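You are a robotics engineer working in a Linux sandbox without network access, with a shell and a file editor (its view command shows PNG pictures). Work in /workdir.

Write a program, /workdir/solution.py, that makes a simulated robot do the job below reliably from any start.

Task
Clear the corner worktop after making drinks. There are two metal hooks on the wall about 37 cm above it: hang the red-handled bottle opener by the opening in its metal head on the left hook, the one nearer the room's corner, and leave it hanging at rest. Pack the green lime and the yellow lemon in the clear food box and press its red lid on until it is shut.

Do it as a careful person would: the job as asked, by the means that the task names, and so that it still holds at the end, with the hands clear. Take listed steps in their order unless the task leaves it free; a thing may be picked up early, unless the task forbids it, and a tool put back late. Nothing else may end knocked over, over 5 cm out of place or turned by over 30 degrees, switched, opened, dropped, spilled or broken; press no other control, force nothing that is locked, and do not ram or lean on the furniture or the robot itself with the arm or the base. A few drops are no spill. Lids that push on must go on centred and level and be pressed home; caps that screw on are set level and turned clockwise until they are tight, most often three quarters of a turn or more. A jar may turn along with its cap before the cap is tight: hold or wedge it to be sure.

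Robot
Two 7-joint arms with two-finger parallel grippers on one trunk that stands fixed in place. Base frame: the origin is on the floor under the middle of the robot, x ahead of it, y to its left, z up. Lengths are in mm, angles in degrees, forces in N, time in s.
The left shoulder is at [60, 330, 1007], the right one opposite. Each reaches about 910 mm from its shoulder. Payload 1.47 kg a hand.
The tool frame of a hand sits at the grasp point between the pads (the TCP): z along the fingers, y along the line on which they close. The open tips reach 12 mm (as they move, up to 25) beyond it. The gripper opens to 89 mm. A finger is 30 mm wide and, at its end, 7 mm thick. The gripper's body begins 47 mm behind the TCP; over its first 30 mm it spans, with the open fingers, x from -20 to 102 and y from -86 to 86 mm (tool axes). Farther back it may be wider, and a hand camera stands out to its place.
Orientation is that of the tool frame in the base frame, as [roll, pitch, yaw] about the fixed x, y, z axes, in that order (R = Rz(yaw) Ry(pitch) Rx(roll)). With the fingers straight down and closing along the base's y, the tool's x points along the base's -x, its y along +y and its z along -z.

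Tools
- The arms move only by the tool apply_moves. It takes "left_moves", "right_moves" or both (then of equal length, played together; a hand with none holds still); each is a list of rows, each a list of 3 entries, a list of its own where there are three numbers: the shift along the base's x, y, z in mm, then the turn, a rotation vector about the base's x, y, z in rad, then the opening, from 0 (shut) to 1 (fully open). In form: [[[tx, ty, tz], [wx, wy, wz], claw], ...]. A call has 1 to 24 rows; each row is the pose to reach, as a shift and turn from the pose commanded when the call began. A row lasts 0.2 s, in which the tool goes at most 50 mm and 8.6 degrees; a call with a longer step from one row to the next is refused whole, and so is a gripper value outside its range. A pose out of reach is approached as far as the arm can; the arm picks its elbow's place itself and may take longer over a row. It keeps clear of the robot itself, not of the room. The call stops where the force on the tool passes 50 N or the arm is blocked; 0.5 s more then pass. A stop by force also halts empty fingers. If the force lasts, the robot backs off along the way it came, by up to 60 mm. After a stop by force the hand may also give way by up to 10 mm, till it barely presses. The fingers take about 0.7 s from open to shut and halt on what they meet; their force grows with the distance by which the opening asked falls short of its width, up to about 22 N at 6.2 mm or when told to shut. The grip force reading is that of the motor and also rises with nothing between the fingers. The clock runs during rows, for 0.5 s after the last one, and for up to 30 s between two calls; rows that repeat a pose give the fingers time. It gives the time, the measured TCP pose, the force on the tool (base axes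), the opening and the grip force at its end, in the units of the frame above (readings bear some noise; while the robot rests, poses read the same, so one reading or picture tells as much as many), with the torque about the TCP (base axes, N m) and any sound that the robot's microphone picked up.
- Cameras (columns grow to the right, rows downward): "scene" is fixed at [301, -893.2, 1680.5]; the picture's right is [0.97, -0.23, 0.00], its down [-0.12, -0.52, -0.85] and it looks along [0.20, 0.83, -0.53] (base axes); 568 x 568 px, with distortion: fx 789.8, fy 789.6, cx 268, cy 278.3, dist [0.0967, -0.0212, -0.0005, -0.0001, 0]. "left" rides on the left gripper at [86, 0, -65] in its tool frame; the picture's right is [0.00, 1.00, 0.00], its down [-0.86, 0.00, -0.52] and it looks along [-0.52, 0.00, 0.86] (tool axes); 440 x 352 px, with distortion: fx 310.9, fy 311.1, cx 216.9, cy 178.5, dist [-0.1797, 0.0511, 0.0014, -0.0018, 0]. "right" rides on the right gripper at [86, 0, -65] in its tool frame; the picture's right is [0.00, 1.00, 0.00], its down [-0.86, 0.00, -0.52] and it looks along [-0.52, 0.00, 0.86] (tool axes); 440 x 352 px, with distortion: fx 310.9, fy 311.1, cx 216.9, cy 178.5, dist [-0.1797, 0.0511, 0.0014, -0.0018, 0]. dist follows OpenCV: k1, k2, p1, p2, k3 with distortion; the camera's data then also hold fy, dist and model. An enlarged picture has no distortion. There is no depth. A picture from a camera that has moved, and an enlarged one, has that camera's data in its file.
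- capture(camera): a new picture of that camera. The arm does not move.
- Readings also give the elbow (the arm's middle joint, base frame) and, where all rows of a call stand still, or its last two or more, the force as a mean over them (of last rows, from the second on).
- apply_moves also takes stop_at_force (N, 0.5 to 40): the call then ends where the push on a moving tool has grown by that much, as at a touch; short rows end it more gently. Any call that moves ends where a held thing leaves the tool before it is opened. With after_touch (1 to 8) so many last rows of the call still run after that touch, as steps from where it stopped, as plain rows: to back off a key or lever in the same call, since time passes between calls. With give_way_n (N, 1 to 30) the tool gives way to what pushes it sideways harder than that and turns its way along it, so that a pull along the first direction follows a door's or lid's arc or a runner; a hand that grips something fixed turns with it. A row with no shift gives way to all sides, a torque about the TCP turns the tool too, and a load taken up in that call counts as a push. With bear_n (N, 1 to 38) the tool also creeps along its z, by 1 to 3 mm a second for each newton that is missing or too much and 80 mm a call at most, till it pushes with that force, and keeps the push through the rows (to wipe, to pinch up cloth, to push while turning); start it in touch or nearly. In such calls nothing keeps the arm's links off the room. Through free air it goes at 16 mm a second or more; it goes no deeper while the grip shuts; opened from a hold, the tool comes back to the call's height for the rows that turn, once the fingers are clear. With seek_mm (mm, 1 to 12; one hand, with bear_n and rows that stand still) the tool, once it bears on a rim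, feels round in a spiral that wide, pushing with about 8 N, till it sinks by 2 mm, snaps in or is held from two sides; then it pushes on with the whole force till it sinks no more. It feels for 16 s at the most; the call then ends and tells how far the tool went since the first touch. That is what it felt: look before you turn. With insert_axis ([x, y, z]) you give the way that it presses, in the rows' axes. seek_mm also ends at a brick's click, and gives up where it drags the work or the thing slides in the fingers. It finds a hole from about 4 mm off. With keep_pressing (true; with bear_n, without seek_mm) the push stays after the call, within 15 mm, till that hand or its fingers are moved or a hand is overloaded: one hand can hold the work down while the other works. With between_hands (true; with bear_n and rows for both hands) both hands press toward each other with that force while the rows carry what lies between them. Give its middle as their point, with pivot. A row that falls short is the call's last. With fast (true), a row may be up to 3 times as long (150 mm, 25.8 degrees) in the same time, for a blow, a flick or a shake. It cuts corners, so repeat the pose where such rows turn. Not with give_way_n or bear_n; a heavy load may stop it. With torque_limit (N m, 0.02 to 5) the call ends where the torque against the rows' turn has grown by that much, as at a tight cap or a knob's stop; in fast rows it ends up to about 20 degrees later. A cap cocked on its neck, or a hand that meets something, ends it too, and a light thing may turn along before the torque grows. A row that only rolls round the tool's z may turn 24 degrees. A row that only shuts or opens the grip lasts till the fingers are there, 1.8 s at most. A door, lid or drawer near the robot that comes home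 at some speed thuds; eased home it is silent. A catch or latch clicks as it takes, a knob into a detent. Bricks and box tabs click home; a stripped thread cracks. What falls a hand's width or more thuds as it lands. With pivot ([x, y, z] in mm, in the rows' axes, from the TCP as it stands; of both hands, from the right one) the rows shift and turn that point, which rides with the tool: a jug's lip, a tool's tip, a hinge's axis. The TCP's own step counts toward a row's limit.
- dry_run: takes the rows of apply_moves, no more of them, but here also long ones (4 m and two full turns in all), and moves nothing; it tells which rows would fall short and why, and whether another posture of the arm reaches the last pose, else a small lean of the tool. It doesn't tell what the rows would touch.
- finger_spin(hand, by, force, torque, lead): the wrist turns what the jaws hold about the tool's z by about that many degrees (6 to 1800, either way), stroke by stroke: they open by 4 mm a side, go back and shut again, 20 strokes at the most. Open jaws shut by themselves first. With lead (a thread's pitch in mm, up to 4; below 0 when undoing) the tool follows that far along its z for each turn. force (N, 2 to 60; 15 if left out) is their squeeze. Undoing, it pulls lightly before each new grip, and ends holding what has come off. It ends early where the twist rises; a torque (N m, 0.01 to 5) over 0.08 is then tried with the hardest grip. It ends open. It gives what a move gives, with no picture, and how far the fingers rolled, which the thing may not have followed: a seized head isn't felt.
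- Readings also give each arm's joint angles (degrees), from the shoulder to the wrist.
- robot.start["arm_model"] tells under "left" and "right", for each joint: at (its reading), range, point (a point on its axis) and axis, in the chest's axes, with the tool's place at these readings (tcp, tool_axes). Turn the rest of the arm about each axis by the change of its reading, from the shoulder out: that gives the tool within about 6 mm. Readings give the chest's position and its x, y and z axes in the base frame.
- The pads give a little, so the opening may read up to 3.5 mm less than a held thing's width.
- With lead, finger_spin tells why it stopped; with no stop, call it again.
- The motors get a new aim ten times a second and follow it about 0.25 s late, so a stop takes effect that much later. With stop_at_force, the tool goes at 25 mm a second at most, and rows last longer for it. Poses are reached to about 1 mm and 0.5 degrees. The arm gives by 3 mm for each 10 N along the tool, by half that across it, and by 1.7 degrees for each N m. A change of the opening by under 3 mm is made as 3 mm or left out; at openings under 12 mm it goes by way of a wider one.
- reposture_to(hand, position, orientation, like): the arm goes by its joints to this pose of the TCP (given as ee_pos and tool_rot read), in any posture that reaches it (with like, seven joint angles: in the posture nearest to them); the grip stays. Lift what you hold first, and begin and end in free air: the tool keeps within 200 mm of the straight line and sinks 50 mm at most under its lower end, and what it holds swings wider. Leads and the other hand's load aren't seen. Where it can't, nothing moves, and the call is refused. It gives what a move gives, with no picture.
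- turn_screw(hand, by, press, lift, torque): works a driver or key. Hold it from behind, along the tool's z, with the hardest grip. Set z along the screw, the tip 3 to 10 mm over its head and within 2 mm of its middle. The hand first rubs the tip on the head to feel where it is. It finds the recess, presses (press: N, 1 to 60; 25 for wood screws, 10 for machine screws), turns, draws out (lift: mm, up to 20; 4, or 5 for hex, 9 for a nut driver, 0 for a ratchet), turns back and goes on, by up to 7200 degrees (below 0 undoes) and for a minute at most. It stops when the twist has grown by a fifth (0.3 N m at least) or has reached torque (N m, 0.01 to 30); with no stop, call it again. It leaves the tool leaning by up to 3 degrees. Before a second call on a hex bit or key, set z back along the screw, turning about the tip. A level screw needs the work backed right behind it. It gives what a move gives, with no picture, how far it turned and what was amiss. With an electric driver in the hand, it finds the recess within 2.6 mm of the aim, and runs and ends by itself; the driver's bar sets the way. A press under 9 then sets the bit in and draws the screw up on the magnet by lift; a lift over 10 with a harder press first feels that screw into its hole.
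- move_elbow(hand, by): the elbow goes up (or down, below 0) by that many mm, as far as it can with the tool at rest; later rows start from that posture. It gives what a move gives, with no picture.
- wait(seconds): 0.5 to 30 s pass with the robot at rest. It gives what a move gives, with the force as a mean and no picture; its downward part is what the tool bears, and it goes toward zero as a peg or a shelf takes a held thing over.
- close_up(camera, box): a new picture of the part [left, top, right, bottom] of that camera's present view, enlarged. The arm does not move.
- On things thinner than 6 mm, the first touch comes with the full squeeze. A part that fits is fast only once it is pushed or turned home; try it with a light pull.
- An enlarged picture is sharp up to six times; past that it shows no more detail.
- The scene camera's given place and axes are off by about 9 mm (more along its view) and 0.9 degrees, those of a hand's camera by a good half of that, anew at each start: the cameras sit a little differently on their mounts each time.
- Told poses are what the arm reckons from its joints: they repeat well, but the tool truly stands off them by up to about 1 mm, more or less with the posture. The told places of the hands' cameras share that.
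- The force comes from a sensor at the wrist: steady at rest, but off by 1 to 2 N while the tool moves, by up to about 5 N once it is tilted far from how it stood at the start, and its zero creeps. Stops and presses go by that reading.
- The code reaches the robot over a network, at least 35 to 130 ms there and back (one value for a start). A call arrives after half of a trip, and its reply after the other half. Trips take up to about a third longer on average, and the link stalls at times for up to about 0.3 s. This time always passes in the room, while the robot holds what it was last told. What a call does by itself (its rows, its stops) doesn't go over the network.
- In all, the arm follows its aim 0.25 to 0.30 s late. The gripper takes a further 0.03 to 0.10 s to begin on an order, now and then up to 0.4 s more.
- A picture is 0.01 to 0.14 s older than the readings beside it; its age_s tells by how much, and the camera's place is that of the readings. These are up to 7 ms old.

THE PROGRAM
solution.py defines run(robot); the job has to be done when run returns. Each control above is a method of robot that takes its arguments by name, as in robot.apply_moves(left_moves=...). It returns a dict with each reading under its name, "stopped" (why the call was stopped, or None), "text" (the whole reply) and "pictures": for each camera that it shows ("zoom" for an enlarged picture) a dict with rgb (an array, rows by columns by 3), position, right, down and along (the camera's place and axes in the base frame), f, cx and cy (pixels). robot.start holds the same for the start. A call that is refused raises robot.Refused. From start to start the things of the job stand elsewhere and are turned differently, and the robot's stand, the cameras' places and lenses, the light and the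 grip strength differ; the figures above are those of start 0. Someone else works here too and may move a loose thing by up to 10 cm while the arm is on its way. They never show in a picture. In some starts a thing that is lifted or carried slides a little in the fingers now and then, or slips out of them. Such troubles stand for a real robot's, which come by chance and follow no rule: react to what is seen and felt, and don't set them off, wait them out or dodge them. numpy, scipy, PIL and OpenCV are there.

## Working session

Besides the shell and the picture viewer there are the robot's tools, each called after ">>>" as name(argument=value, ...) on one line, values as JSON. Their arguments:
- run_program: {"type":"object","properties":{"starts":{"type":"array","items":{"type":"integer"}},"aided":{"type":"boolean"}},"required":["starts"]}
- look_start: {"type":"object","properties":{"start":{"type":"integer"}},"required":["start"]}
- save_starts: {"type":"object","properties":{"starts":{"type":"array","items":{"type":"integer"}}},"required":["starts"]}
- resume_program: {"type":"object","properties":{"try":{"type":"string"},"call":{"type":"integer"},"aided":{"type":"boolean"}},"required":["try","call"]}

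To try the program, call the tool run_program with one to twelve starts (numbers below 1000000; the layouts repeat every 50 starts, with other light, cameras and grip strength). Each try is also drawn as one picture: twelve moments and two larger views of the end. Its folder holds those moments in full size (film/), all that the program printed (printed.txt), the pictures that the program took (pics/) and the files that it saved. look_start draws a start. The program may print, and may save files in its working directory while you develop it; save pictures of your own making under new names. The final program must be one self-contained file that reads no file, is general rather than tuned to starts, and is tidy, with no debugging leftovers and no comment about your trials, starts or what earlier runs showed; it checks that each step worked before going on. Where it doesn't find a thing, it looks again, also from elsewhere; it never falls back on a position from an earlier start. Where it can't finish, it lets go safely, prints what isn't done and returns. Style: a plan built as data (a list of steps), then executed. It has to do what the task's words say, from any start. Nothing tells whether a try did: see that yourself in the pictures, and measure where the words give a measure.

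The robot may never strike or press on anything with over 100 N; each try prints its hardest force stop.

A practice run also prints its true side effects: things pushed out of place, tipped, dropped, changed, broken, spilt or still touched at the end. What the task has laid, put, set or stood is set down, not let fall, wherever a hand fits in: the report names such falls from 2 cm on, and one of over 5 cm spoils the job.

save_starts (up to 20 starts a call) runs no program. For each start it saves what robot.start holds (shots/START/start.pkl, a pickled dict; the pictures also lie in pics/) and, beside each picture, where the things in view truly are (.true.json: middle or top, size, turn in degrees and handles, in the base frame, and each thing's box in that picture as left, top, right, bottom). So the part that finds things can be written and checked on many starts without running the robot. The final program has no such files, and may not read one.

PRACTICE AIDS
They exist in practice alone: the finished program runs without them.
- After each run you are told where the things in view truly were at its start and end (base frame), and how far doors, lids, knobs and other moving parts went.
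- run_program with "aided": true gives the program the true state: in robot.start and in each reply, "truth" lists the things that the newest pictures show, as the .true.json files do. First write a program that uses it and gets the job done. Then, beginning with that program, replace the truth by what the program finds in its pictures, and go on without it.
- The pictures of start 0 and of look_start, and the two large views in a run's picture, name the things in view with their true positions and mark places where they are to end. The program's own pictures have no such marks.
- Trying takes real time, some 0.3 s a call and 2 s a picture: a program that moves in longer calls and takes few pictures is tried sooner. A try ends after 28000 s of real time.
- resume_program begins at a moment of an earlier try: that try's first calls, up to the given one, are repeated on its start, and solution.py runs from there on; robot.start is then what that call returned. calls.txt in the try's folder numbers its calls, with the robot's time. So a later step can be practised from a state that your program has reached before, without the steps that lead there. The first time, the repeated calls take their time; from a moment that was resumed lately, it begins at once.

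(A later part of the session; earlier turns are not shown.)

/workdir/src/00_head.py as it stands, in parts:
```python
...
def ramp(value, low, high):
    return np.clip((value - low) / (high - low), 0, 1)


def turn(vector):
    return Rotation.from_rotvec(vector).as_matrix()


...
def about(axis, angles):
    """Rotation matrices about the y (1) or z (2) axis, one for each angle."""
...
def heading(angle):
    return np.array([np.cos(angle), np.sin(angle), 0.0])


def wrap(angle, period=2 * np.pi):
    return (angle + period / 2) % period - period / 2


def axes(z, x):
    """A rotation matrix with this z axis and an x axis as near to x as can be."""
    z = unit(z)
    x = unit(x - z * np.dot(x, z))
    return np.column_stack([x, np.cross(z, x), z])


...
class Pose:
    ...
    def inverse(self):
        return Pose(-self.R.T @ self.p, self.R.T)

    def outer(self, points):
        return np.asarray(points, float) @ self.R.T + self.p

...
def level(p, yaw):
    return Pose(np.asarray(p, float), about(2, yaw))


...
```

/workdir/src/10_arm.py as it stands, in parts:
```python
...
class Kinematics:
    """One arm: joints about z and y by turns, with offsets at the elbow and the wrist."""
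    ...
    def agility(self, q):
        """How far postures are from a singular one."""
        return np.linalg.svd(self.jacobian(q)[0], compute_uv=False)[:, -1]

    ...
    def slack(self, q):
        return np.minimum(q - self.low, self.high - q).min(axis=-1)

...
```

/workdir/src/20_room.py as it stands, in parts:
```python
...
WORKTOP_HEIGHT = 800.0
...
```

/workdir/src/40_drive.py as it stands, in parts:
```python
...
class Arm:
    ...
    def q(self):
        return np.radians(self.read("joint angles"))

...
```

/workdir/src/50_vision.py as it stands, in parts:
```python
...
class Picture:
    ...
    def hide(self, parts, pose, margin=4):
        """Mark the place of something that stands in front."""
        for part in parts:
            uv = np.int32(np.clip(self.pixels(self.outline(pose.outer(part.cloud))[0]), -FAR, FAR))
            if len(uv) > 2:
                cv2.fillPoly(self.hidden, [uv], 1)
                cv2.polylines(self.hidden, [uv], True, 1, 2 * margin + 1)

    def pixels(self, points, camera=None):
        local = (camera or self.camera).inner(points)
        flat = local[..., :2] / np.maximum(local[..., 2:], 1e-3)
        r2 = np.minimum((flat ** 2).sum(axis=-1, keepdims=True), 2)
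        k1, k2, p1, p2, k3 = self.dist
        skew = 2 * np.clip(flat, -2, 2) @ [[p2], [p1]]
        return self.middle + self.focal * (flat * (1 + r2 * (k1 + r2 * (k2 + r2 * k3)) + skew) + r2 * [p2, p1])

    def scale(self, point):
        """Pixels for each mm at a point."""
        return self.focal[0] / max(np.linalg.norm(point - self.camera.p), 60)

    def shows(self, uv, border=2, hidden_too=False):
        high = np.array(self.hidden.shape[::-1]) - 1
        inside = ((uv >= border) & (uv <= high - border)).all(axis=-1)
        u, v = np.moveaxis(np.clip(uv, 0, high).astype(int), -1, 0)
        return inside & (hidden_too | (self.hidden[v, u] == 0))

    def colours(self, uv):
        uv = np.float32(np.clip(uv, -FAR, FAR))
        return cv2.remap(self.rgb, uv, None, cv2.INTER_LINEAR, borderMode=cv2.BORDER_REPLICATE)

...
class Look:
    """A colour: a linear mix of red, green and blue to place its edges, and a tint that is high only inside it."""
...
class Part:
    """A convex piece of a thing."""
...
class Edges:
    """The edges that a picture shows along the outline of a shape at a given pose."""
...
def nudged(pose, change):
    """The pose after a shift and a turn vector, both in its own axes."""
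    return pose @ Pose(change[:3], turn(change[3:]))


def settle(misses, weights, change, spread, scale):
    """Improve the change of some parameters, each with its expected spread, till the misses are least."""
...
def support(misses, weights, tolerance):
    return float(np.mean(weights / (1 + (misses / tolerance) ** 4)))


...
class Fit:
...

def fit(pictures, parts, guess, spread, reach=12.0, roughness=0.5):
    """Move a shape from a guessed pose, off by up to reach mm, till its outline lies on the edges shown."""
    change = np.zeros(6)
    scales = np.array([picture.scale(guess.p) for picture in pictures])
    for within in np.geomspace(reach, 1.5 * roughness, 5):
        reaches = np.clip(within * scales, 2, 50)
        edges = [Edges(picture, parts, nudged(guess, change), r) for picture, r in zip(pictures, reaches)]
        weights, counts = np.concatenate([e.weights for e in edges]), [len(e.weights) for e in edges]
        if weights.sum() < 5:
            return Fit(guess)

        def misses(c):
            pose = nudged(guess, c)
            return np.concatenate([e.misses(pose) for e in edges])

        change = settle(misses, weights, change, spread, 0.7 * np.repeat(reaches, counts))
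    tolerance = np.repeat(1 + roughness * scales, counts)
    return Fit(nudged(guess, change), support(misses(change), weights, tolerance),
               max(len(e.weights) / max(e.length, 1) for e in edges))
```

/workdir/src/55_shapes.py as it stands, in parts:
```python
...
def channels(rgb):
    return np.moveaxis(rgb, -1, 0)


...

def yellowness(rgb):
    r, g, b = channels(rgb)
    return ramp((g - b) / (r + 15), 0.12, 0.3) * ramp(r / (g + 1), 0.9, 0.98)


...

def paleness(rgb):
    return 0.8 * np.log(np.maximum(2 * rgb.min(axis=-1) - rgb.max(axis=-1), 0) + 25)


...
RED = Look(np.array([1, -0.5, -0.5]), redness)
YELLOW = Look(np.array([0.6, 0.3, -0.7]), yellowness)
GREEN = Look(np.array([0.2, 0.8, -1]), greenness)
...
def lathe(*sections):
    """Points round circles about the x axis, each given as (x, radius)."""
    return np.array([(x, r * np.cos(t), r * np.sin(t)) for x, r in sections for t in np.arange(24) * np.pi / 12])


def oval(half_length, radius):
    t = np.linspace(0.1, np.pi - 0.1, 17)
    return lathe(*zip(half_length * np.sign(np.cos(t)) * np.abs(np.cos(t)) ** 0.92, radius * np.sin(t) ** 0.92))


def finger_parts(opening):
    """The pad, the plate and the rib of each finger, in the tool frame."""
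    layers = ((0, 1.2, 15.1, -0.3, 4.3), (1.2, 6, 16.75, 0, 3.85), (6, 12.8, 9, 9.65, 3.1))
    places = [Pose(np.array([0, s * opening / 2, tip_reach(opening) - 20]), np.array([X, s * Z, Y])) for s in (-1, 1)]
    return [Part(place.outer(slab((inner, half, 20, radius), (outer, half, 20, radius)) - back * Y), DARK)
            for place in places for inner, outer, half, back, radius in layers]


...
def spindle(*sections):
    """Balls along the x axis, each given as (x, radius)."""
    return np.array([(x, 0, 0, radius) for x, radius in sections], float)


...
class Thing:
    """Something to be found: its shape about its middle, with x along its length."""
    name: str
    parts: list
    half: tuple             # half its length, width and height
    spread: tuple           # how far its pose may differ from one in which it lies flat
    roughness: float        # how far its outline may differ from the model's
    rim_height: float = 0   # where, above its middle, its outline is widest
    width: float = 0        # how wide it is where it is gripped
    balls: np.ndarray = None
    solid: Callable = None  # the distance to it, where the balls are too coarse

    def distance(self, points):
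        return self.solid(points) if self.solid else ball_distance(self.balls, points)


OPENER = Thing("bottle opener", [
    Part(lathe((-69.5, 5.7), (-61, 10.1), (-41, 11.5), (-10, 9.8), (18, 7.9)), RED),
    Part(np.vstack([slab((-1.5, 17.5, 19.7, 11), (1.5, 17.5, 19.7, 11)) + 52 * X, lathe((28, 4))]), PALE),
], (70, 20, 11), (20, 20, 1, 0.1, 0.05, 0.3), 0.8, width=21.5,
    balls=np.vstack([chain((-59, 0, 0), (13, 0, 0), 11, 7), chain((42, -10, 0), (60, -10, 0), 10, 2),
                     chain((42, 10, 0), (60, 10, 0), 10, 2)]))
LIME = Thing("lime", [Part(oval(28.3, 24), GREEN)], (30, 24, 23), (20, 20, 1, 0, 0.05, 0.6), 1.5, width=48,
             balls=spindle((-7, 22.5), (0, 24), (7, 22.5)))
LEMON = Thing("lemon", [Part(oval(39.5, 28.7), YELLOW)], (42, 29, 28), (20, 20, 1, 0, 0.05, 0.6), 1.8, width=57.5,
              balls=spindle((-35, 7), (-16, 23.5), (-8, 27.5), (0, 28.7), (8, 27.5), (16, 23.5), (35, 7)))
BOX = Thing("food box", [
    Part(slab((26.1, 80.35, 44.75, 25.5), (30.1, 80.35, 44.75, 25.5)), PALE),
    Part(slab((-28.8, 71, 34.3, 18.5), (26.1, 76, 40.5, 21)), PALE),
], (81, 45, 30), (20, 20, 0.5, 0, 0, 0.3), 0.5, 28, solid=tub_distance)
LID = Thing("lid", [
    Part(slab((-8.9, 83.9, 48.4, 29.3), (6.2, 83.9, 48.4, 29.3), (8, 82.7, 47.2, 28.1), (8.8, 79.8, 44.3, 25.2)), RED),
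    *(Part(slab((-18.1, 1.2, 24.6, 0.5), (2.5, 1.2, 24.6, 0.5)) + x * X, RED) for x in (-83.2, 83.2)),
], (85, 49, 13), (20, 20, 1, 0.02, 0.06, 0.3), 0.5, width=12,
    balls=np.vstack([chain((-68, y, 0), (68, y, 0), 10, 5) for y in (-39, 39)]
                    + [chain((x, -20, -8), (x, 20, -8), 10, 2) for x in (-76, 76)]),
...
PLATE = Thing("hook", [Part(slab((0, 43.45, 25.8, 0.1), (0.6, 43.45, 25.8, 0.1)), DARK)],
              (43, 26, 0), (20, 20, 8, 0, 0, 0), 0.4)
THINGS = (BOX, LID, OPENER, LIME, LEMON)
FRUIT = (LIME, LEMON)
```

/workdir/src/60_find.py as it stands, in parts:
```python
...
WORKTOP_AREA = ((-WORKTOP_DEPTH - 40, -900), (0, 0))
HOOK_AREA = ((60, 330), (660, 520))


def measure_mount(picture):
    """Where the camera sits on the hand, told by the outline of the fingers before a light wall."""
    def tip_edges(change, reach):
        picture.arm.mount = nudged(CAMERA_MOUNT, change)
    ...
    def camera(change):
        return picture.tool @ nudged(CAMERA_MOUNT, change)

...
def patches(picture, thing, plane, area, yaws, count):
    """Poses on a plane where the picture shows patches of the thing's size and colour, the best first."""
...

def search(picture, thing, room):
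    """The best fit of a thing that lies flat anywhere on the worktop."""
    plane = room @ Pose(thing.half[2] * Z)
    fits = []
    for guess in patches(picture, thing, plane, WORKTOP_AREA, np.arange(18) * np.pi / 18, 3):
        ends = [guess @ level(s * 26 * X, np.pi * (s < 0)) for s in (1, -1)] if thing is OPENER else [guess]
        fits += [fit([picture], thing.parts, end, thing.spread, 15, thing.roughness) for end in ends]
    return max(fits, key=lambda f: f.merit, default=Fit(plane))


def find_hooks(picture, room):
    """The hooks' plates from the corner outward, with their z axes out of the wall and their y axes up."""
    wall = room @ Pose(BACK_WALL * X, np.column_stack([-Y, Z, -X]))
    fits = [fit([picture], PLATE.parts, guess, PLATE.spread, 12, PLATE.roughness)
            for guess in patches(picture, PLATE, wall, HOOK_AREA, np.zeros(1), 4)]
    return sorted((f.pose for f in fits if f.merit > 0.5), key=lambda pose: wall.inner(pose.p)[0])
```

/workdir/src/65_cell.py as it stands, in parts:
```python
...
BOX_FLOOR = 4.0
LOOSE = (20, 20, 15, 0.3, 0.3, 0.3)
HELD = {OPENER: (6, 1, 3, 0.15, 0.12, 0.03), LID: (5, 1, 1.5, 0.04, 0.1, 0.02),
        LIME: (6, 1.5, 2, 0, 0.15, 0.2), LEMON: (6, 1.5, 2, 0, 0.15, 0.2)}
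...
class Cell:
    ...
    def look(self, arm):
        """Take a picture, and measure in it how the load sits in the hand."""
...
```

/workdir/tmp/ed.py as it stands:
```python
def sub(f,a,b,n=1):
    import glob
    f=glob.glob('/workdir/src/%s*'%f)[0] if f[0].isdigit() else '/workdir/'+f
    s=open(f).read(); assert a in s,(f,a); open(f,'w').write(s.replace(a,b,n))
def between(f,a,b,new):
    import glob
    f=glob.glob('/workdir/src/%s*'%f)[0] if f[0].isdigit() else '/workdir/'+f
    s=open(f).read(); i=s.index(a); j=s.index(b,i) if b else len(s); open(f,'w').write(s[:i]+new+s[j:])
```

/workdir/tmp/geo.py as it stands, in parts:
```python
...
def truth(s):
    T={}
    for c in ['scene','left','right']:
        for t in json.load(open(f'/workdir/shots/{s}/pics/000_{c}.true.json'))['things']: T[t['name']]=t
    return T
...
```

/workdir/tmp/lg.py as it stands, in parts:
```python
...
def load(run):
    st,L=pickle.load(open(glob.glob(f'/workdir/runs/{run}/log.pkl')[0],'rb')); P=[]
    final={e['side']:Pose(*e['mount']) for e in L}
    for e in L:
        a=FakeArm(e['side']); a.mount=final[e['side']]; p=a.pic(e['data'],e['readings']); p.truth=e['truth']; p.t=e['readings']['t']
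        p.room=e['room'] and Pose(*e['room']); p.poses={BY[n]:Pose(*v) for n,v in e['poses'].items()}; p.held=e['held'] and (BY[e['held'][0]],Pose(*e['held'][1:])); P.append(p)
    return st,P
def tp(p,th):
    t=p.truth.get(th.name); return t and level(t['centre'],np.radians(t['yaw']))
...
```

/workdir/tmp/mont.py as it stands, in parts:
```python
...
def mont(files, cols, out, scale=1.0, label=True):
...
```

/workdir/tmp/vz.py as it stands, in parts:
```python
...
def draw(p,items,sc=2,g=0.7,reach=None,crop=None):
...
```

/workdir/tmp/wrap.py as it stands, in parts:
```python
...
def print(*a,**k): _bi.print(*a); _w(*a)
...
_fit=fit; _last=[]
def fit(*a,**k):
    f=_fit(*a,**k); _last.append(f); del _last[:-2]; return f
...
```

```bash
cd /workdir && awk '$2>283 && $2<301' runs/026_start7/calls.txt; cd tmp; cat > a5.py <<'E'
from lg import *
st,L=pickle.load(open('/workdir/runs/026_start7/log.pkl','rb'))
for i in (24,27,30):
    r=L[i]['readings']; print(i,r['right_joint angles'],r['right_ee_pos'],r['right_tool_rot'],r['right_force']); k=Kinematics(st,'right'); q=np.radians(r['right_joint angles']); print(k.agility(q[None]).round(3).tolist(),np.degrees(k.slack(q)))
print(L[24]['readings']['text'][:900])
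E
python a5.py
```

```text
181 283.6 s apply_moves
182 285.8 s apply_moves
183 288.0 s apply_moves
184 289.1 s wait
185 289.1 s capture
186 290.5 s apply_moves
187 291.5 s apply_moves
188 292.3 s apply_moves
189 293.6 s reposture_to
190 294.6 s reposture_to
191 295.7 s reposture_to
192 296.8 s reposture_to
193 298.0 s reposture_to
194 299.1 s wait
195 299.1 s capture
24 [29.8, 54.9, -19.9, 41.8, 10.5, 74.7, -152.4] [749.4, -79.1, 953.1] [-179.7, 12.0, 170.0] [0.2, 0.6, 0.3]
[0.107] 22.599999999999994
27 [8.2, 54.2, 31.2, 46.0, -31.3, 74.5, -146.0] [748.8, -79.9, 952.3] [179.6, 12.0, 177.3] [0.0, 0.4, 0.5]
[0.133] 29.000000000000004
30 [10.9, 54.4, 26.2, 44.1, -28.2, 75.1, 33.6] [750.2, -81.1, 952.1] [179.5, -12.0, -3.5] [-0.3, 0.4, 0.2]
[0.123] 47.1
taken
```

```bash
cd /workdir && cat > solution.py <<'E'
def run(robot):
    rows=[[[17*k/7,-2.5*k/7,-63.4*k/7],[0,0,0],79.5/88.8] for k in range(1,8)]
    print(robot.dry_run(right_moves=rows)['text'][:600])
    r=robot.apply_moves(right_moves=rows,stop_at_force=5); print(r['stopped'],'|',r['text'][:1200])
E
```

```text
(no output)
```

>>> resume_program(try="026_start7", call=185)

```text
start 7: the program ran to its end; ended at 293 s after 2 calls; force stops 0; side effects: food box was dropped, not set down; picture: runs/028_start7/film.png
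truly, at the start (base frame, mm): bottle opener middle [848.0, 226.0, 812.0], turned -63.0 degrees; left corner hook top [903.0, 158.0, 1172.0], turned -90.0 degrees; lime middle [657.0, 216.0, 823.0], turned 96.0 degrees; food box middle [485.0, 17.0, 830.0], turned 4.0 degrees; lemon middle [765.0, -81.0, 828.0], turned 178.0 degrees; light switch middle [505.0, 440.0, 1236.0], turned to 6.0 degrees (shut -6.0, open 6.0)
truly, at the end (base frame, mm): bottle opener middle [848.0, 226.0, 812.0], turned -63.0 degrees; left corner hook top [903.0, 158.0, 1172.0], turned -90.0 degrees; lime middle [478.0, -38.0, 828.0], turned 52.0 degrees; food box middle [475.0, 7.0, 830.0], turned -97.0 degrees; lemon middle [765.0, -81.0, 828.0], turned 178.0 degrees; lid middle [559.0, -130.0, 813.0], turned 0.0 degrees; light switch middle [505.0, 440.0, 1236.0], turned to 6.0 degrees (shut -6.0, open 6.0); left pan support middle [695.0, -462.0, 835.0], turned 0.0 degrees
truly, parts that move: light switch turns from -6 (shut) to 6 (open) degrees: 6 at the start, 6 to 6 on the way, 6 at the end; right pan cupboard door turns from 0 (shut) to 100 (open) degrees: 0 at the start, 0 to 0 on the way, 0 at the end
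every row is in reach
None | t: 292.6
left_ee_pos: [200.8, 280.1, 1300.0]
left_tool_rot: [-179.9, 0.1, 179.9]
left_force: [-0.2, 0.1, -0.1]
left_ft_torque: [-0.03, -0.02, -0.01]
left_width: 51.3
left_gripper_force: 0.0
left_joint angles: [13.5, -38.6, 1.7, 89.0, 1.6, 129.5, -164.2]
left_elbow: [-78.1, 362.1, 1268.9]
right_ee_pos: [766.5, -81.8, 889.4]
right_tool_rot: [-179.7, 12.0, 170.0]
right_force: [0.5, 0.0, 0.4]
right_ft_torque: [-0.01, 0.07, 0.0]
right_width: 80.0
right_gripper_force: 0.0
right_joint angles: [28.3, 60.7, -18.4, 41.6, 10.5, 68.9, -152.4]
right_elbow: [314.0, -212.1, 1106.9]
right joints allow a turn about the tool's z of: [340.0, -30.0]
chest position: [-0.0, -0.0, 1006.9]
chest axes: [[1.0, 0.0, 0.0], [0.0, 1.0, 0.0], [0.0, 0.0, 1.0]]
```

```bash
cd /workdir && sed -n '/^def take/,/^def release/p' runs/026_start7/solution.py | sed -n '5,22p'; sed -n '/def glide/,/def retreat/p' runs/026_start7/solution.py
```

```text
    arm.grip(grasp.opening)
    way_out = arm.move([(0, approach(cell.poses[thing] @ grasp.hold))])[:1]
    try:
        for within in (15, 8):
            if not stays(cell, arm, thing, within) or crowding(cell, thing, grasp.hold, grasp.opening) > crowd + 2:
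                return False
            above, near, tool, _ = approach(cell.poses[thing] @ grasp.hold)
            way_out = [near, above]
            if arm.feel(near, 5, 10) > 2:
                raise Setback(f"something is in the way above the {thing.name}")
        overshoot = OVERSHOOT * (thing is LID)
        if arm.feel(tool.backed(-overshoot), 1.5 if thing is LID else 4) > overshoot + 4:
            raise Setback(f"the fingers do not get round the {thing.name}")
        arm.grip(0)
        if not 0.75 < arm.width / thing.width < 1.27:
            arm.grip(grasp.opening)
            raise Setback(f"the fingers did not catch the {thing.name}")
        arm.held, arm.in_hand = thing, arm.pose.inverse() @ cell.poses.pop(thing)
    def glide(self, goal, step=20.0, force=None):
        """Go straight to the goal, by that many mm a row. With a force, a touch ends it; tells if one did."""
        options = {"stop_at_force": force} if force else {}
        while True:
            poses = self.pose.steps(goal, step, 0.08)
            stopped = self.rows(poses[:24], **options)
            if stopped and "as was asked" not in stopped:
                raise Setback(f"the {self.side} hand was stopped: {stopped}")
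            if stopped or len(poses) <= 24:
                return bool(stopped)

    def feel(self, goal, force, step=3.0):
        """Go slowly toward the goal till a touch lasts. Tells how many mm were left to go."""
        for _ in range(5):
            before = self.pose
            if not self.glide(goal, step, force) or before.gap(self.pose)[0] < 1:
                break
        return self.pose.gap(goal)[0]

    def retreat(self, poses):
```

```bash
cd /workdir && cat > solution.py <<'E'
def run(robot):
    print(robot.start['stopped'],'|',[l for l in robot.start['text'].split('\n') if not l.startswith(('left','chest'))])
E
```

```text
(no output)
```

>>> resume_program(try="026_start7", call=186)

```text
start 7: the program ran to its end; ended at 291 s after 0 calls; force stops 0; side effects: food box was dropped, not set down; picture: runs/029_start7/film.png
truly, at the start (base frame, mm): bottle opener middle [848.0, 226.0, 812.0], turned -63.0 degrees; left corner hook top [903.0, 158.0, 1172.0], turned -90.0 degrees; lime middle [657.0, 216.0, 823.0], turned 96.0 degrees; food box middle [485.0, 17.0, 830.0], turned 4.0 degrees; lemon middle [765.0, -81.0, 828.0], turned 178.0 degrees; light switch middle [505.0, 440.0, 1236.0], turned to 6.0 degrees (shut -6.0, open 6.0)
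truly, at the end (base frame, mm): bottle opener middle [848.0, 226.0, 812.0], turned -63.0 degrees; left corner hook top [903.0, 158.0, 1172.0], turned -90.0 degrees; lime middle [478.0, -38.0, 828.0], turned 52.0 degrees; food box middle [475.0, 7.0, 830.0], turned -97.0 degrees; lemon middle [765.0, -81.0, 828.0], turned 178.0 degrees; lid middle [559.0, -130.0, 813.0], turned 0.0 degrees; light switch middle [505.0, 440.0, 1236.0], turned to 6.0 degrees (shut -6.0, open 6.0); left pan support middle [695.0, -462.0, 835.0], turned 0.0 degrees
truly, parts that move: light switch turns from -6 (shut) to 6 (open) degrees: 6 at the start, 6 to 6 on the way, 6 at the end
None | ['t: 290.5', 'right_ee_pos: [751.9, -80.2, 940.9]', 'right_tool_rot: [-179.9, 9.1, 171.1]', 'right_force: [0.2, 0.3, 0.3]', 'right_ft_torque: [-0.04, 0.04, 0.0]', 'right_width: 80.0', 'right_gripper_force: 0.0', 'right_joint angles: [24.4, 66.5, -16.9, 20.6, 11.3, 85.7, -152.6]', 'right_elbow: [329.0, -225.1, 1077.9]', 'right hand out of reach, approached as far as the arm can: row 2 (row 2: the arm is stretched; short by 7.0 mm and 2.0 degrees)', "right joints allow a turn about the tool's z of: [330.0, -20.0]"]
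```

```bash
cd /workdir && mkdir -p old/src_b && cp src/*.py old/src_b/ && cd tmp && cat > e1.py <<'E'
from ed import *
between('55','def yellowness','def paleness','''def glare(rgb):
    return ramp(rgb[..., 1], 235, 250)


def yellowness(rgb):
    r, g, b = channels(rgb)
    return np.maximum(ramp((g - b) / (r + 15), 0.12, 0.3) * ramp(r / (g + 1), 0.9, 0.98), glare(rgb))


def greenness(rgb):
    r, g, b = channels(rgb)
    return np.maximum(ramp((g - b) / (g + 15), 0.15, 0.35) * ramp(r / (g + 1), 1.02, 0.94), glare(rgb))


''')
between('55','def oval','def finger_parts','')
between('55','LIME = Thing','BOX = Thing','''LIME = Thing("lime", [
    Part(lathe(*((s * x, r) for s in (-1, 1) for x, r in (
        (29.7, 3), (28.2, 7.5), (26, 11.2), (21, 16.4), (17, 19.1), (13, 21), (8.5, 22.5), (3, 23.3)))), GREEN),
], (30, 24, 23), 1.2, width=46, balls=spindle((-12, 17.5), (-6, 22), (0, 23.5), (6, 22), (12, 17.5)))
LEMON = Thing("lemon", [
    Part(lathe((-44, 2), (-37, 11.5), (-30, 19), (-25, 22.4), (-20, 25), (-14, 26.9), (-8, 28), (0, 28.6), (8, 28.2),
               (16, 26.9), (21, 25.3), (26, 23), (30, 20.2), (33, 17), (36.5, 12), (39.5, 5)), YELLOW),
], (42, 29, 28), 1.4, width=55.5, two_ended=True,
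    balls=spindle((-35, 7), (-20, 18), (-10, 25.5), (0, 28.5), (8, 27.5), (16, 23.5)))
''')
sub('55','''    spread: tuple           # how far its pose may differ from one in which it lies flat
''','')
sub('55','''    width: float = 0        # how wide it is where it is gripped
''','''    width: float = 0        # how wide it is where it is gripped
    two_ended: bool = False  # whether its ends differ
''')
sub('55','(70, 20, 11), (20, 20, 1, 0.1, 0.05, 0.3), 0.8, width=21.5,','(70, 20, 11.5), 0.8, width=21.5, two_ended=True,')
sub('55','(81, 45, 30), (20, 20, 0.5, 0, 0, 0.3), 0.5,','(81, 45, 30), 0.5,')
sub('55','(85, 49, 13), (20, 20, 1, 0.02, 0.06, 0.3), 0.5,','(85, 49, 13), 0.5,')
sub('55','''DARK)],
              (43, 26, 0), (20, 20, 8, 0, 0, 0), 0.4)''','DARK)], (43, 26, 0), 0.4)')
between('50','def fit(',None,'''def fit(pictures, parts, guess, spread, reach=12.0, roughness=0.5):
    """Move a shape from a guessed pose, off by up to reach mm, till its outline lies on the edges shown."""
    change = np.zeros(6)
    scales = np.array([picture.scale(guess.p) for picture in pictures])
    for within in np.geomspace(reach, 1.5 * roughness, 5):
        reaches = np.clip(within * scales, 2, 50)
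        edges = [Edges(picture, parts, nudged(guess, change), r) for picture, r in zip(pictures, reaches)]
        weights, counts = np.concatenate([e.weights for e in edges]), [len(e.weights) for e in edges]
        if weights.sum() < 5:
            return Fit(guess)

        def misses(c):
            pose = nudged(guess, c)
            return np.concatenate([e.misses(pose) for e in edges])

        tolerance = np.repeat(1 + roughness * scales, counts)
        change = settle(misses, weights / tolerance ** 2 / KAPPA, change, spread, 0.7 * np.repeat(reaches, counts))
    return Fit(nudged(guess, change), support(misses(change), weights, tolerance),
               max(len(e.weights) / max(e.length, 1) for e in edges))
KAPPA=1.0
''')
E
python e1.py && cat > ev.py <<'E'
import lg
from lg import *
RUNS=['025_start0','026_start0','026_start1','026_start7','026_start13']
R={r:load(r)[1] for r in RUNS}
def tpose(p,th):
    t=p.truth.get(th.name)
    if not t or t['tilt']>3 and th not in FRUIT: return None
    q=tp(p,th); return q@Pose(2*X) if th is LEMON else q
def cases(th,held,near=(0,600)):
    for r,P in R.items():
        for i,p in enumerate(P):
            q=tpose(p,th)
            if q is None or bool(p.held and p.held[0] is th)!=held or not near[0]<np.linalg.norm(p.camera.p-q.p)<near[1]: continue
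            if not held and q.p[2]>840: continue
            if not p.shows(p.pixels(q.p),25,held): continue
            if th is not LID and 'lid' in p.truth and np.linalg.norm(np.array(p.truth['lid']['centre'])[:2]-q.p[:2])<130 and p.truth['lid']['centre'][2]>820 and not p.held: continue
            if p.held and p.held[0] is not th:
                p.hide(p.held[0].parts,p.tool@p.held[1])
                if not p.shows(p.pixels(q.p),25): continue
            yield r,i,p,q
if __name__=='__main__':
  for kap in (0.1,1,4):
    lg.KAPPA=kap; rng=np.random.default_rng(0); print('kappa',kap)
    for th,sp in ((LIME,(20,20,1,0,0,.6)),(LEMON,(20,20,1,0,0,.6)),(OPENER,(20,20,1,.1,.03,.3)),(BOX,(20,20,.5,0,0,.3)),(LID,(20,20,1,.02,.04,.3))):
        for held in (False,True):
            E=[]
            for r,i,p,q in cases(th,held,(0,330)):
                if held and p.truth[th.name]['tilt']>3: continue
                g=nudged(q,rng.normal(size=6)*([1,.3,1,0,0,.02] if held else [2,2,0,0,0,.05]))
                f=fit([p],th.parts,g,{LIME:(3,1,3,0,.1,.2),LEMON:(3,1,3,0,.1,.1)}.get(th,HELD.get(th)) if held else sp,8,th.roughness)
                E.append([*(f.pose.p-q.p),np.degrees(wrap(f.pose.yaw-q.yaw)),f.support*100])
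            if E: E=np.array(E); print('  %-14s'%th.name,'held' if held else 'flat',len(E),'mean',E.mean(0),'rms',np.sqrt((E[:,:4]**2).mean(0)),'max',np.abs(E[:,:4]).max(0),'supp low',np.sort(E[:,4])[:3].round())
E
python ev.py
```

```text
kappa 0.1
  lime           flat 102 mean [ 2.3 -0.3  0.6 -1.5 87.5] rms [3.3 1.9 1.1 8.7] max [ 8.8  4.6  3.4 28.7] supp low [37. 39. 55.]
  lime           held 8 mean [ 0.3 -0.3 -0.9 -2.4 79.6] rms [1.3 1.1 1.4 4.3] max [3.2 2.7 3.5 7. ] supp low [54. 64. 68.]
  lemon          flat 30 mean [-0.5 -0.3 -1.7  0.5 87.2] rms [1.  1.  2.6 4. ] max [2.3 2.4 4.7 6.9] supp low [58. 70. 71.]
  lemon          held 5 mean [ 0.6 -1.8 -5.  -2.  80.8] rms [1.8 2.1 5.2 2.5] max [2.6 3.3 7.1 3.8] supp low [70. 73. 78.]
  bottle opener  flat 11 mean [-0.8 -1.9 -0.4 -0.5 87.3] rms [1.3 2.8 1.2 1. ] max [2.7 4.9 1.8 1.5] supp low [84. 85. 85.]
  bottle opener  held 4 mean [-1.  -1.6  0.9 -1.  80. ] rms [2.1 2.6 2.4 1.3] max [3.5 3.7 4.3 2.3] supp low [78. 79. 79.]
  food box       flat 45 mean [-0.2 -0.2 -0.5  0.1 98.7] rms [0.8 0.8 0.7 0.3] max [2.6 2.  1.5 0.9] supp low [68. 93. 98.]
  lid            flat 15 mean [ 0.5 -0.4  0.6 -0.2 92.3] rms [0.7 0.8 1.3 0.4] max [1.3 1.7 2.1 0.9] supp low [64. 70. 85.]
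  lid            held 21 mean [ 0.1 -0.1 -0.2  0.1 17.7] rms [0.9 0.8 1.2 1.1] max [2.1 2.1 2.3 2.4] supp low [0. 0. 0.]
kappa 1
  lime           flat 102 mean [ 2.2 -0.3  0.1 -1.5 87.2] rms [3.  1.7 0.3 8.2] max [ 6.5  4.3  1.5 26.3] supp low [36. 38. 55.]
  lime           held 8 mean [ 0.1 -0.3 -0.4 -1.4 65.5] rms [1.1 1.  1.8 3.2] max [1.9 2.2 3.7 6.6] supp low [ 0. 52. 63.]
  lemon          flat 30 mean [-0.8 -0.2 -0.3  0.6 83.6] rms [1.3 1.  0.7 3.7] max [2.8 2.8 2.4 8.1] supp low [54. 55. 61.]
  lemon          held 5 mean [ 0.1 -0.8 -2.5 -0.3 78.1] rms [0.9 0.9 2.6 2. ] max [1.4 1.3 3.  2.7] supp low [70. 70. 74.]
  bottle opener  flat 11 mean [-0.8 -1.8 -0.3 -0.5 85.7] rms [1.2 2.6 0.5 0.9] max [2.9 4.8 1.  1.3] supp low [79. 83. 84.]
  bottle opener  held 4 mean [-1.  -1.6  0.4 -0.8 80.7] rms [2.  2.5 1.3 0.9] max [3.5 3.7 1.7 1.3] supp low [78. 79. 82.]
  food box       flat 45 mean [-0.2 -0.2 -0.3  0.1 98.6] rms [0.8 0.8 0.5 0.3] max [2.3 2.  1.3 0.9] supp low [67. 93. 98.]
  lid            flat 15 mean [ 0.5 -0.3  0.6 -0.2 91.8] rms [0.8 0.7 0.8 0.3] max [1.2 1.7 1.7 0.8] supp low [58. 68. 84.]
  lid            held 21 mean [ 0.1 -0.1 -0.4  0.1 17.7] rms [0.9 0.8 1.1 1.1] max [2.1 2.  2.3 2.4] supp low [0. 0. 0.]
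kappa 4
  lime           flat 102 mean [ 2.2 -0.3  0.  -1.2 87.2] rms [3.  1.7 0.1 7.1] max [ 6.3  4.3  0.5 23.8] supp low [35. 38. 54.]
  lime           held 8 mean [ 0.1 -0.3 -0.4 -0.7 64.4] rms [1.1 0.9 1.8 2.3] max [2.2 2.1 3.7 5. ] supp low [ 0. 52. 61.]
  lemon          flat 30 mean [-0.8 -0.2 -0.1  0.7 82.7] rms [1.3 1.1 0.2 3.7] max [2.9 2.9 0.7 8.3] supp low [56. 57. 58.]
  lemon          held 5 mean [-0.3 -0.3 -1.2  0.7 74.2] rms [0.7 0.3 1.3 2.5] max [0.9 0.4 1.8 4.1] supp low [59. 68. 75.]
  bottle opener  flat 11 mean [-0.9 -1.8 -0.1 -0.6 84.1] rms [1.2 2.6 0.1 0.9] max [2.9 4.5 0.3 1.4] supp low [77. 81. 82.]
  bottle opener  held 4 mean [-1.  -1.7 -0.2 -0.8 78.4] rms [1.9 2.5 1.1 0.9] max [3.6 3.6 1.6 1.3] supp low [71. 78. 81.]
  food box       flat 45 mean [-0.2 -0.2 -0.2  0.  98.4] rms [0.8 0.8 0.3 0.4] max [2.1 2.  0.9 1. ] supp low [68. 93. 96.]
  lid            flat 15 mean [ 0.9 -0.3  0.4 -0.2 91. ] rms [1.4 0.7 0.5 0.6] max [4.5 1.7 0.9 2. ] supp low [59. 65. 83.]
  lid            held 21 mean [ 0.1 -0.1 -0.4  0.1 17.7] rms [0.9 0.8 1.1 1.1] max [2.1 2.  2.3 2.4] supp low [0. 0. 0.]
```

```bash
cd /workdir/tmp && python - <<'E'
from ed import *
sub('50',' / KAPPA',''); sub('50','KAPPA=1.0\n','')
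E
cat > a6.py <<'E'
from ev import *
out=[]
for th in FRUIT:
    L=[]
    for r,i,p,q in cases(th,False,(0,330)):
        f=fit([p],th.parts,q,(20,20,1,0,0,.6),8,th.roughness); L.append((f.support,r,i,p,f,np.linalg.norm(f.pose.p-q.p)))
    for s,r,i,p,f,e in sorted(L,key=lambda e:e[0])[:4]+sorted(L,key=lambda e:-e[5])[:2]:
        im=draw(p,[(th.parts,f.pose)],2,1.0,crop=(320,320)); cv2.putText(im,'%s #%d %.2f e%.1f'%(r,i,s,e),(3,12),0,0.45,(0,255,255)); out.append(im)
mont(out,4,'m1.png',1)
E
python a6.py
```

```text
(no output)
```

View /workdir/tmp/m1.png

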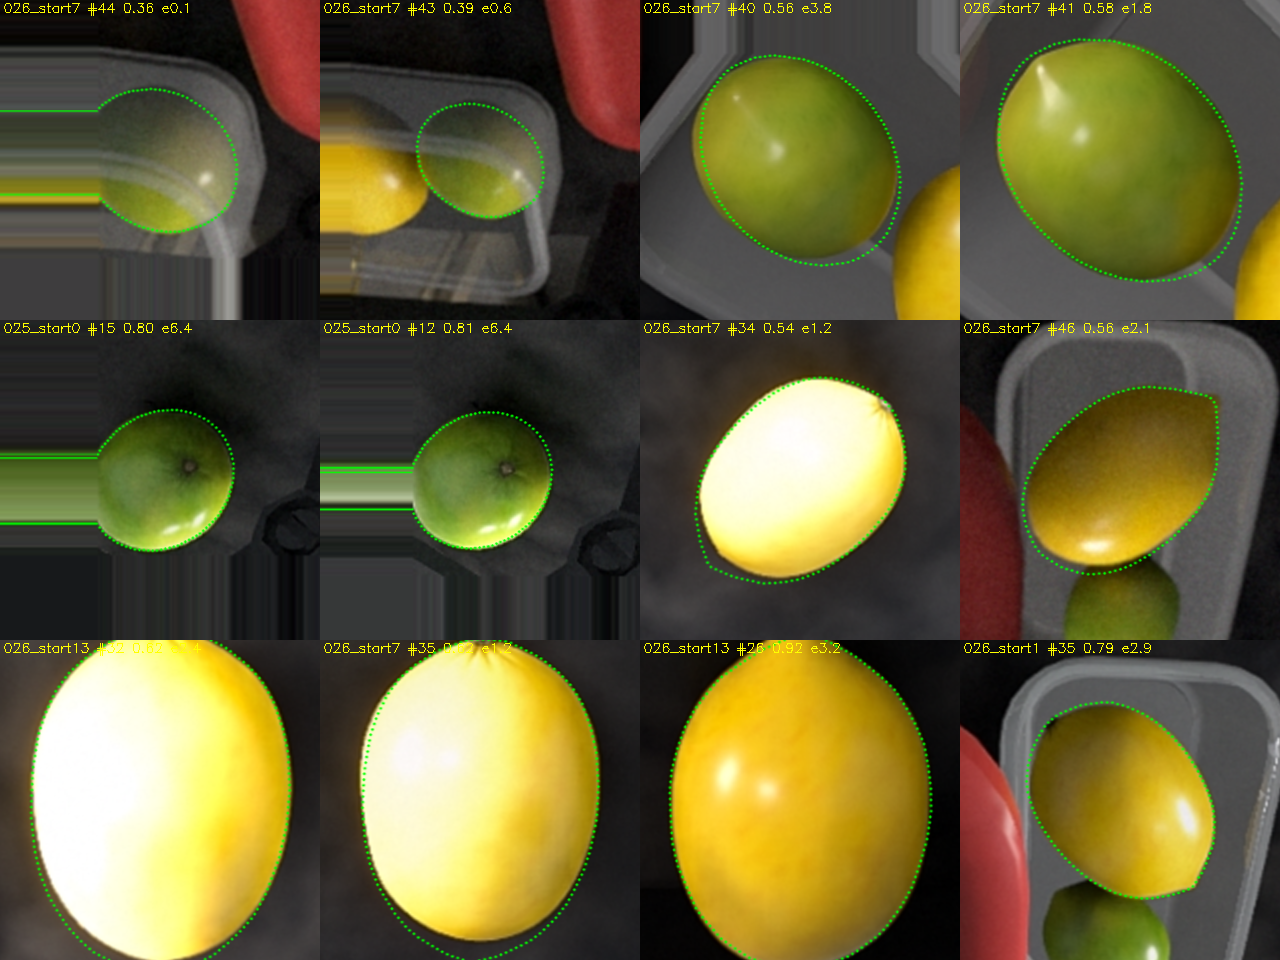

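```bash
cd /workdir/tmp && cat > e2.py <<'E'
from ed import *
sub('55','YELLOW = Look(np.array([0.6, 0.3, -0.7])','YELLOW = Look(np.array([0.6, 0.4, -0.6])')
sub('55','(30, 24, 23), 1.2,','(30, 24, 23), 1.5,'); sub('55','(42, 29, 28), 1.4,','(42, 29, 28), 1.9,')
sub('60','''HOOK_AREA = ((60, 330), (660, 520))
''','''HOOK_AREA = ((60, 330), (660, 520))
# How far a guessed pose may be off, along and about the thing's own axes.
FLAT = (20, 20, 0.7, 0, 0, 0.4)
LOOSE = (15, 15, 8, 0.2, 0.2, 0.3)
ON_WALL = (20, 20, 8, 0, 0, 0)
''')
between('60','def search(','def find_hooks','''def either_way(thing, pose):
    """The pose, and if the thing's ends differ, the one in which its main part lies the other way round."""
    middle = Pose(thing.parts[0].cloud[:, 0].mean() * X)
    return [pose @ middle @ level(np.zeros(3), yaw) @ middle.inverse() for yaw in (0, np.pi)[:1 + thing.two_ended]]


def best_fit(pictures, thing, guesses, spread, reach):
    fits = [fit(pictures, thing.parts, pose, spread, reach, thing.roughness)
            for guess in guesses for pose in either_way(thing, guess)]
    return max(fits, key=lambda found: found.merit, default=Fit(Pose(np.zeros(3))))


def search(picture, thing, room):
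    """The best fit of a thing that lies flat anywhere on the worktop."""
    guesses = patches(picture, thing, room @ Pose(thing.half[2] * Z), WORKTOP_AREA, np.arange(18) * np.pi / 18, 3)
    return best_fit([picture], thing, guesses, FLAT, 15)


def tint_at(picture, thing, points):
    """How much of the thing's colour the picture shows at some points; a little where it does not show them."""
    uv = picture.pixels(points)
    return np.where(picture.shows(uv), thing.parts[0].look.tint(picture.colours(uv)), 0.3)


def coloured_places(pictures, thing, room):
    """Points over the worktop at which all the pictures show the thing's colour."""
    (x0, y0), (x1, y1) = WORKTOP_AREA
    points = room.outer(np.mgrid[x0:x1:6, y0:y1:6, 10:95:10].reshape(3, -1, 9).transpose(1, 2, 0))
    return points[np.min([tint_at(picture, thing, points) for picture in pictures], axis=0) > 0.7]


def search_aloft(pictures, thing, room, rng):
    """The best fit of a thing that may lean or lie on another: random poses are bred till they cover its colour."""
    places = coloured_places(pictures, thing, room)
    if not len(places):
        return Fit(room)
    cloud = thing.parts[0].cloud
    middle, rays = cloud[:, 0].mean() * X, np.array([heading(angle) for angle in np.arange(16) * np.pi / 8])
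    ends = (cloud - middle)[((cloud - middle) @ (rays / np.ptp(cloud, axis=0)).T).argmax(axis=0)] * [1, 1, 0]
    probes = middle + np.vstack([ends - 5 * rays, 0.4 * ends[::2], ends + 7 * rays])
    signs = np.repeat([1 / 24, -1 / 16], [24, 16])

    def poses(genes):
        lean = genes[:, 4:] * [thing is LID, 1]
        R = about(2, genes[:, 3]) @ turn(np.column_stack([lean, np.zeros(len(lean))]))
        return genes[:, :3] - R @ middle, R

    spread = np.array([12, 12, 8, 0.25, 0.25, 0.25])
    genes = np.column_stack([rng.choice(places, 12000), rng.uniform(0, np.pi, 12000), rng.normal(0, 0.45, (12000, 2))])
    families = np.arange(12000) % 6
    for shrink in (1, 0.7, 0.5, 0.3, 0.2):
        p, R = poses(genes)
        points = p[:, None] + probes @ R.transpose(0, 2, 1)
        score = sum(tint_at(picture, thing, points) @ signs for picture in pictures)
        score -= 0.02 * np.maximum(WORKTOP_HEIGHT - points[:, :16, 2].min(axis=1), 0)
        best = np.array([np.argsort(np.where(families == k, -score, np.inf))[:12] for k in range(6)])
        p, R, parents = p[best[:, 0]], R[best[:, 0]], np.repeat(best.ravel(), 40)
        genes, families = genes[parents] + shrink * spread * rng.normal(size=(len(parents), 6)), families[parents]
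    return best_fit(pictures, thing, map(Pose, p, R), LOOSE, 10)


''')
sub('60','guess, PLATE.spread, 12','guess, ON_WALL, 12')
sub('65','LOOSE = (20, 20, 15, 0.3, 0.3, 0.3)\n','')
E
python e2.py && cat > a7.py <<'E'
from ev import *
rng=np.random.default_rng(0); ims=[]
for r,ids,th in [('026_start1',(40,41),LID),('026_start13',(41,42),LID),('026_start13',(47,52),LID),('026_start13',(50,53),LID),('026_start13',(3,9),OPENER),('026_start13',(3,25),LEMON),('026_start13',(10,17),LIME),('026_start13',(24,30),LIME),('026_start13',(3,37),LID)]:
    P=[R[r][i] for i in ids]; t=time.time(); f=search_aloft(P,th,P[1].room,rng); T=P[1].truth.get(th.name) or P[0].truth[th.name]
    print(r,ids,th.name,'%.2f %.2f'%(f.support,f.seen),f.pose.p-T['centre'],'yaw %.0f/%.0f tilt %.0f/%.0f'%(np.degrees(f.pose.yaw),T['yaw'],np.degrees(np.arccos(f.pose.R[2,2])),T['tilt']),'%.1fs'%(time.time()-t))
    if th is LID: ims+=[draw(p,[(th.parts,f.pose)],1,.8,crop=(300,300)) for p in P]
mont(ims[:8],4,'m1.png',1)
E
python a7.py
```

```text
026_start1 (40, 41) lid 0.94 1.00 [1.4 0.6 0.3] yaw 169/-11 tilt 48/48 0.4s
026_start13 (41, 42) lid 0.63 0.94 [-0.6 -0.9 -2.2] yaw 178/-1 tilt 28/30 0.4s
026_start13 (47, 52) lid 0.73 0.69 [ 0.5 -0.9 -1.3] yaw 178/-1 tilt 30/30 0.4s
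026_start13 (50, 53) lid 0.69 0.88 [-1.4  0.3  1.9] yaw 180/-1 tilt 30/30 0.4s
026_start13 (3, 9) bottle opener 0.00 0.00 [163.9 143.7 -12. ] yaw -0/29 tilt 0/0 0.0s
026_start13 (3, 25) lemon 0.96 1.00 [ 3.2 -1.8 -4.6] yaw 1/2 tilt 30/0 0.4s
026_start13 (10, 17) lime 0.82 1.00 [-0.7 -0.1 -4.9] yaw 86/-93 tilt 31/0 0.3s
026_start13 (24, 30) lime 1.00 1.00 [-1.7 -2.2  5.2] yaw 61/-101 tilt 19/30 0.3s
026_start13 (3, 37) lid 0.00 0.00 [372.9 582.7 -13. ] yaw -0/0 tilt 0/3 0.0sTraceback (most recent call last):
  File "/workdir/tmp/a7.py", line 6, in <module>
    if th is LID: ims+=[draw(p,[(th.parts,f.pose)],1,.8,crop=(300,300)) for p in P]
                        ~~~~^^^^^^^^^^^^^^^^^^^^^^^^^^^^^^^^^^^^^^^^^^^
  File "<string>", line 24, in draw
    return umr_minimum(a, axis, None, out, keepdims, initial, where)
ValueError: zero-size array to reduction operation minimum which has no identity
```

```bash
cd /workdir/tmp && cat > a8.py <<'E'
from ev import *
rng=np.random.default_rng(0); ims=[]
for r,ids,th in [('026_start13',(41,42),LID),('026_start13',(50,53),LID)]:
    P=[R[r][i] for i in ids]; f=search_aloft(P,th,P[1].room,rng); ims+=[draw(p,[(th.parts,f.pose)],1,1) for p in P]
for i in (3,37):
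    p=R['026_start13'][i]; ims.append(draw(p,[],1,1)); q=tp(p,LID); print(p.colours(p.pixels(q.outer([[[0,0,5],[30,0,5],[-30,10,5]]]))),tint_at(p,LID,q.outer([[[0,0,5],[30,0,5],[-30,10,5]]])))
mont(ims,3,'m1.png',1)
E
python a8.py
```

```text
[[[61.4 58.4 56.8]
  [16.4 16.2 16.6]
  [35.  33.7 32.8]]] [[0.3 0.3 0.3]]
[[[207.2  76.4  70. ]
  [204.5  76.2  70.5]
  [211.4  73.4  66.6]]] [[1. 1. 1.]]
```

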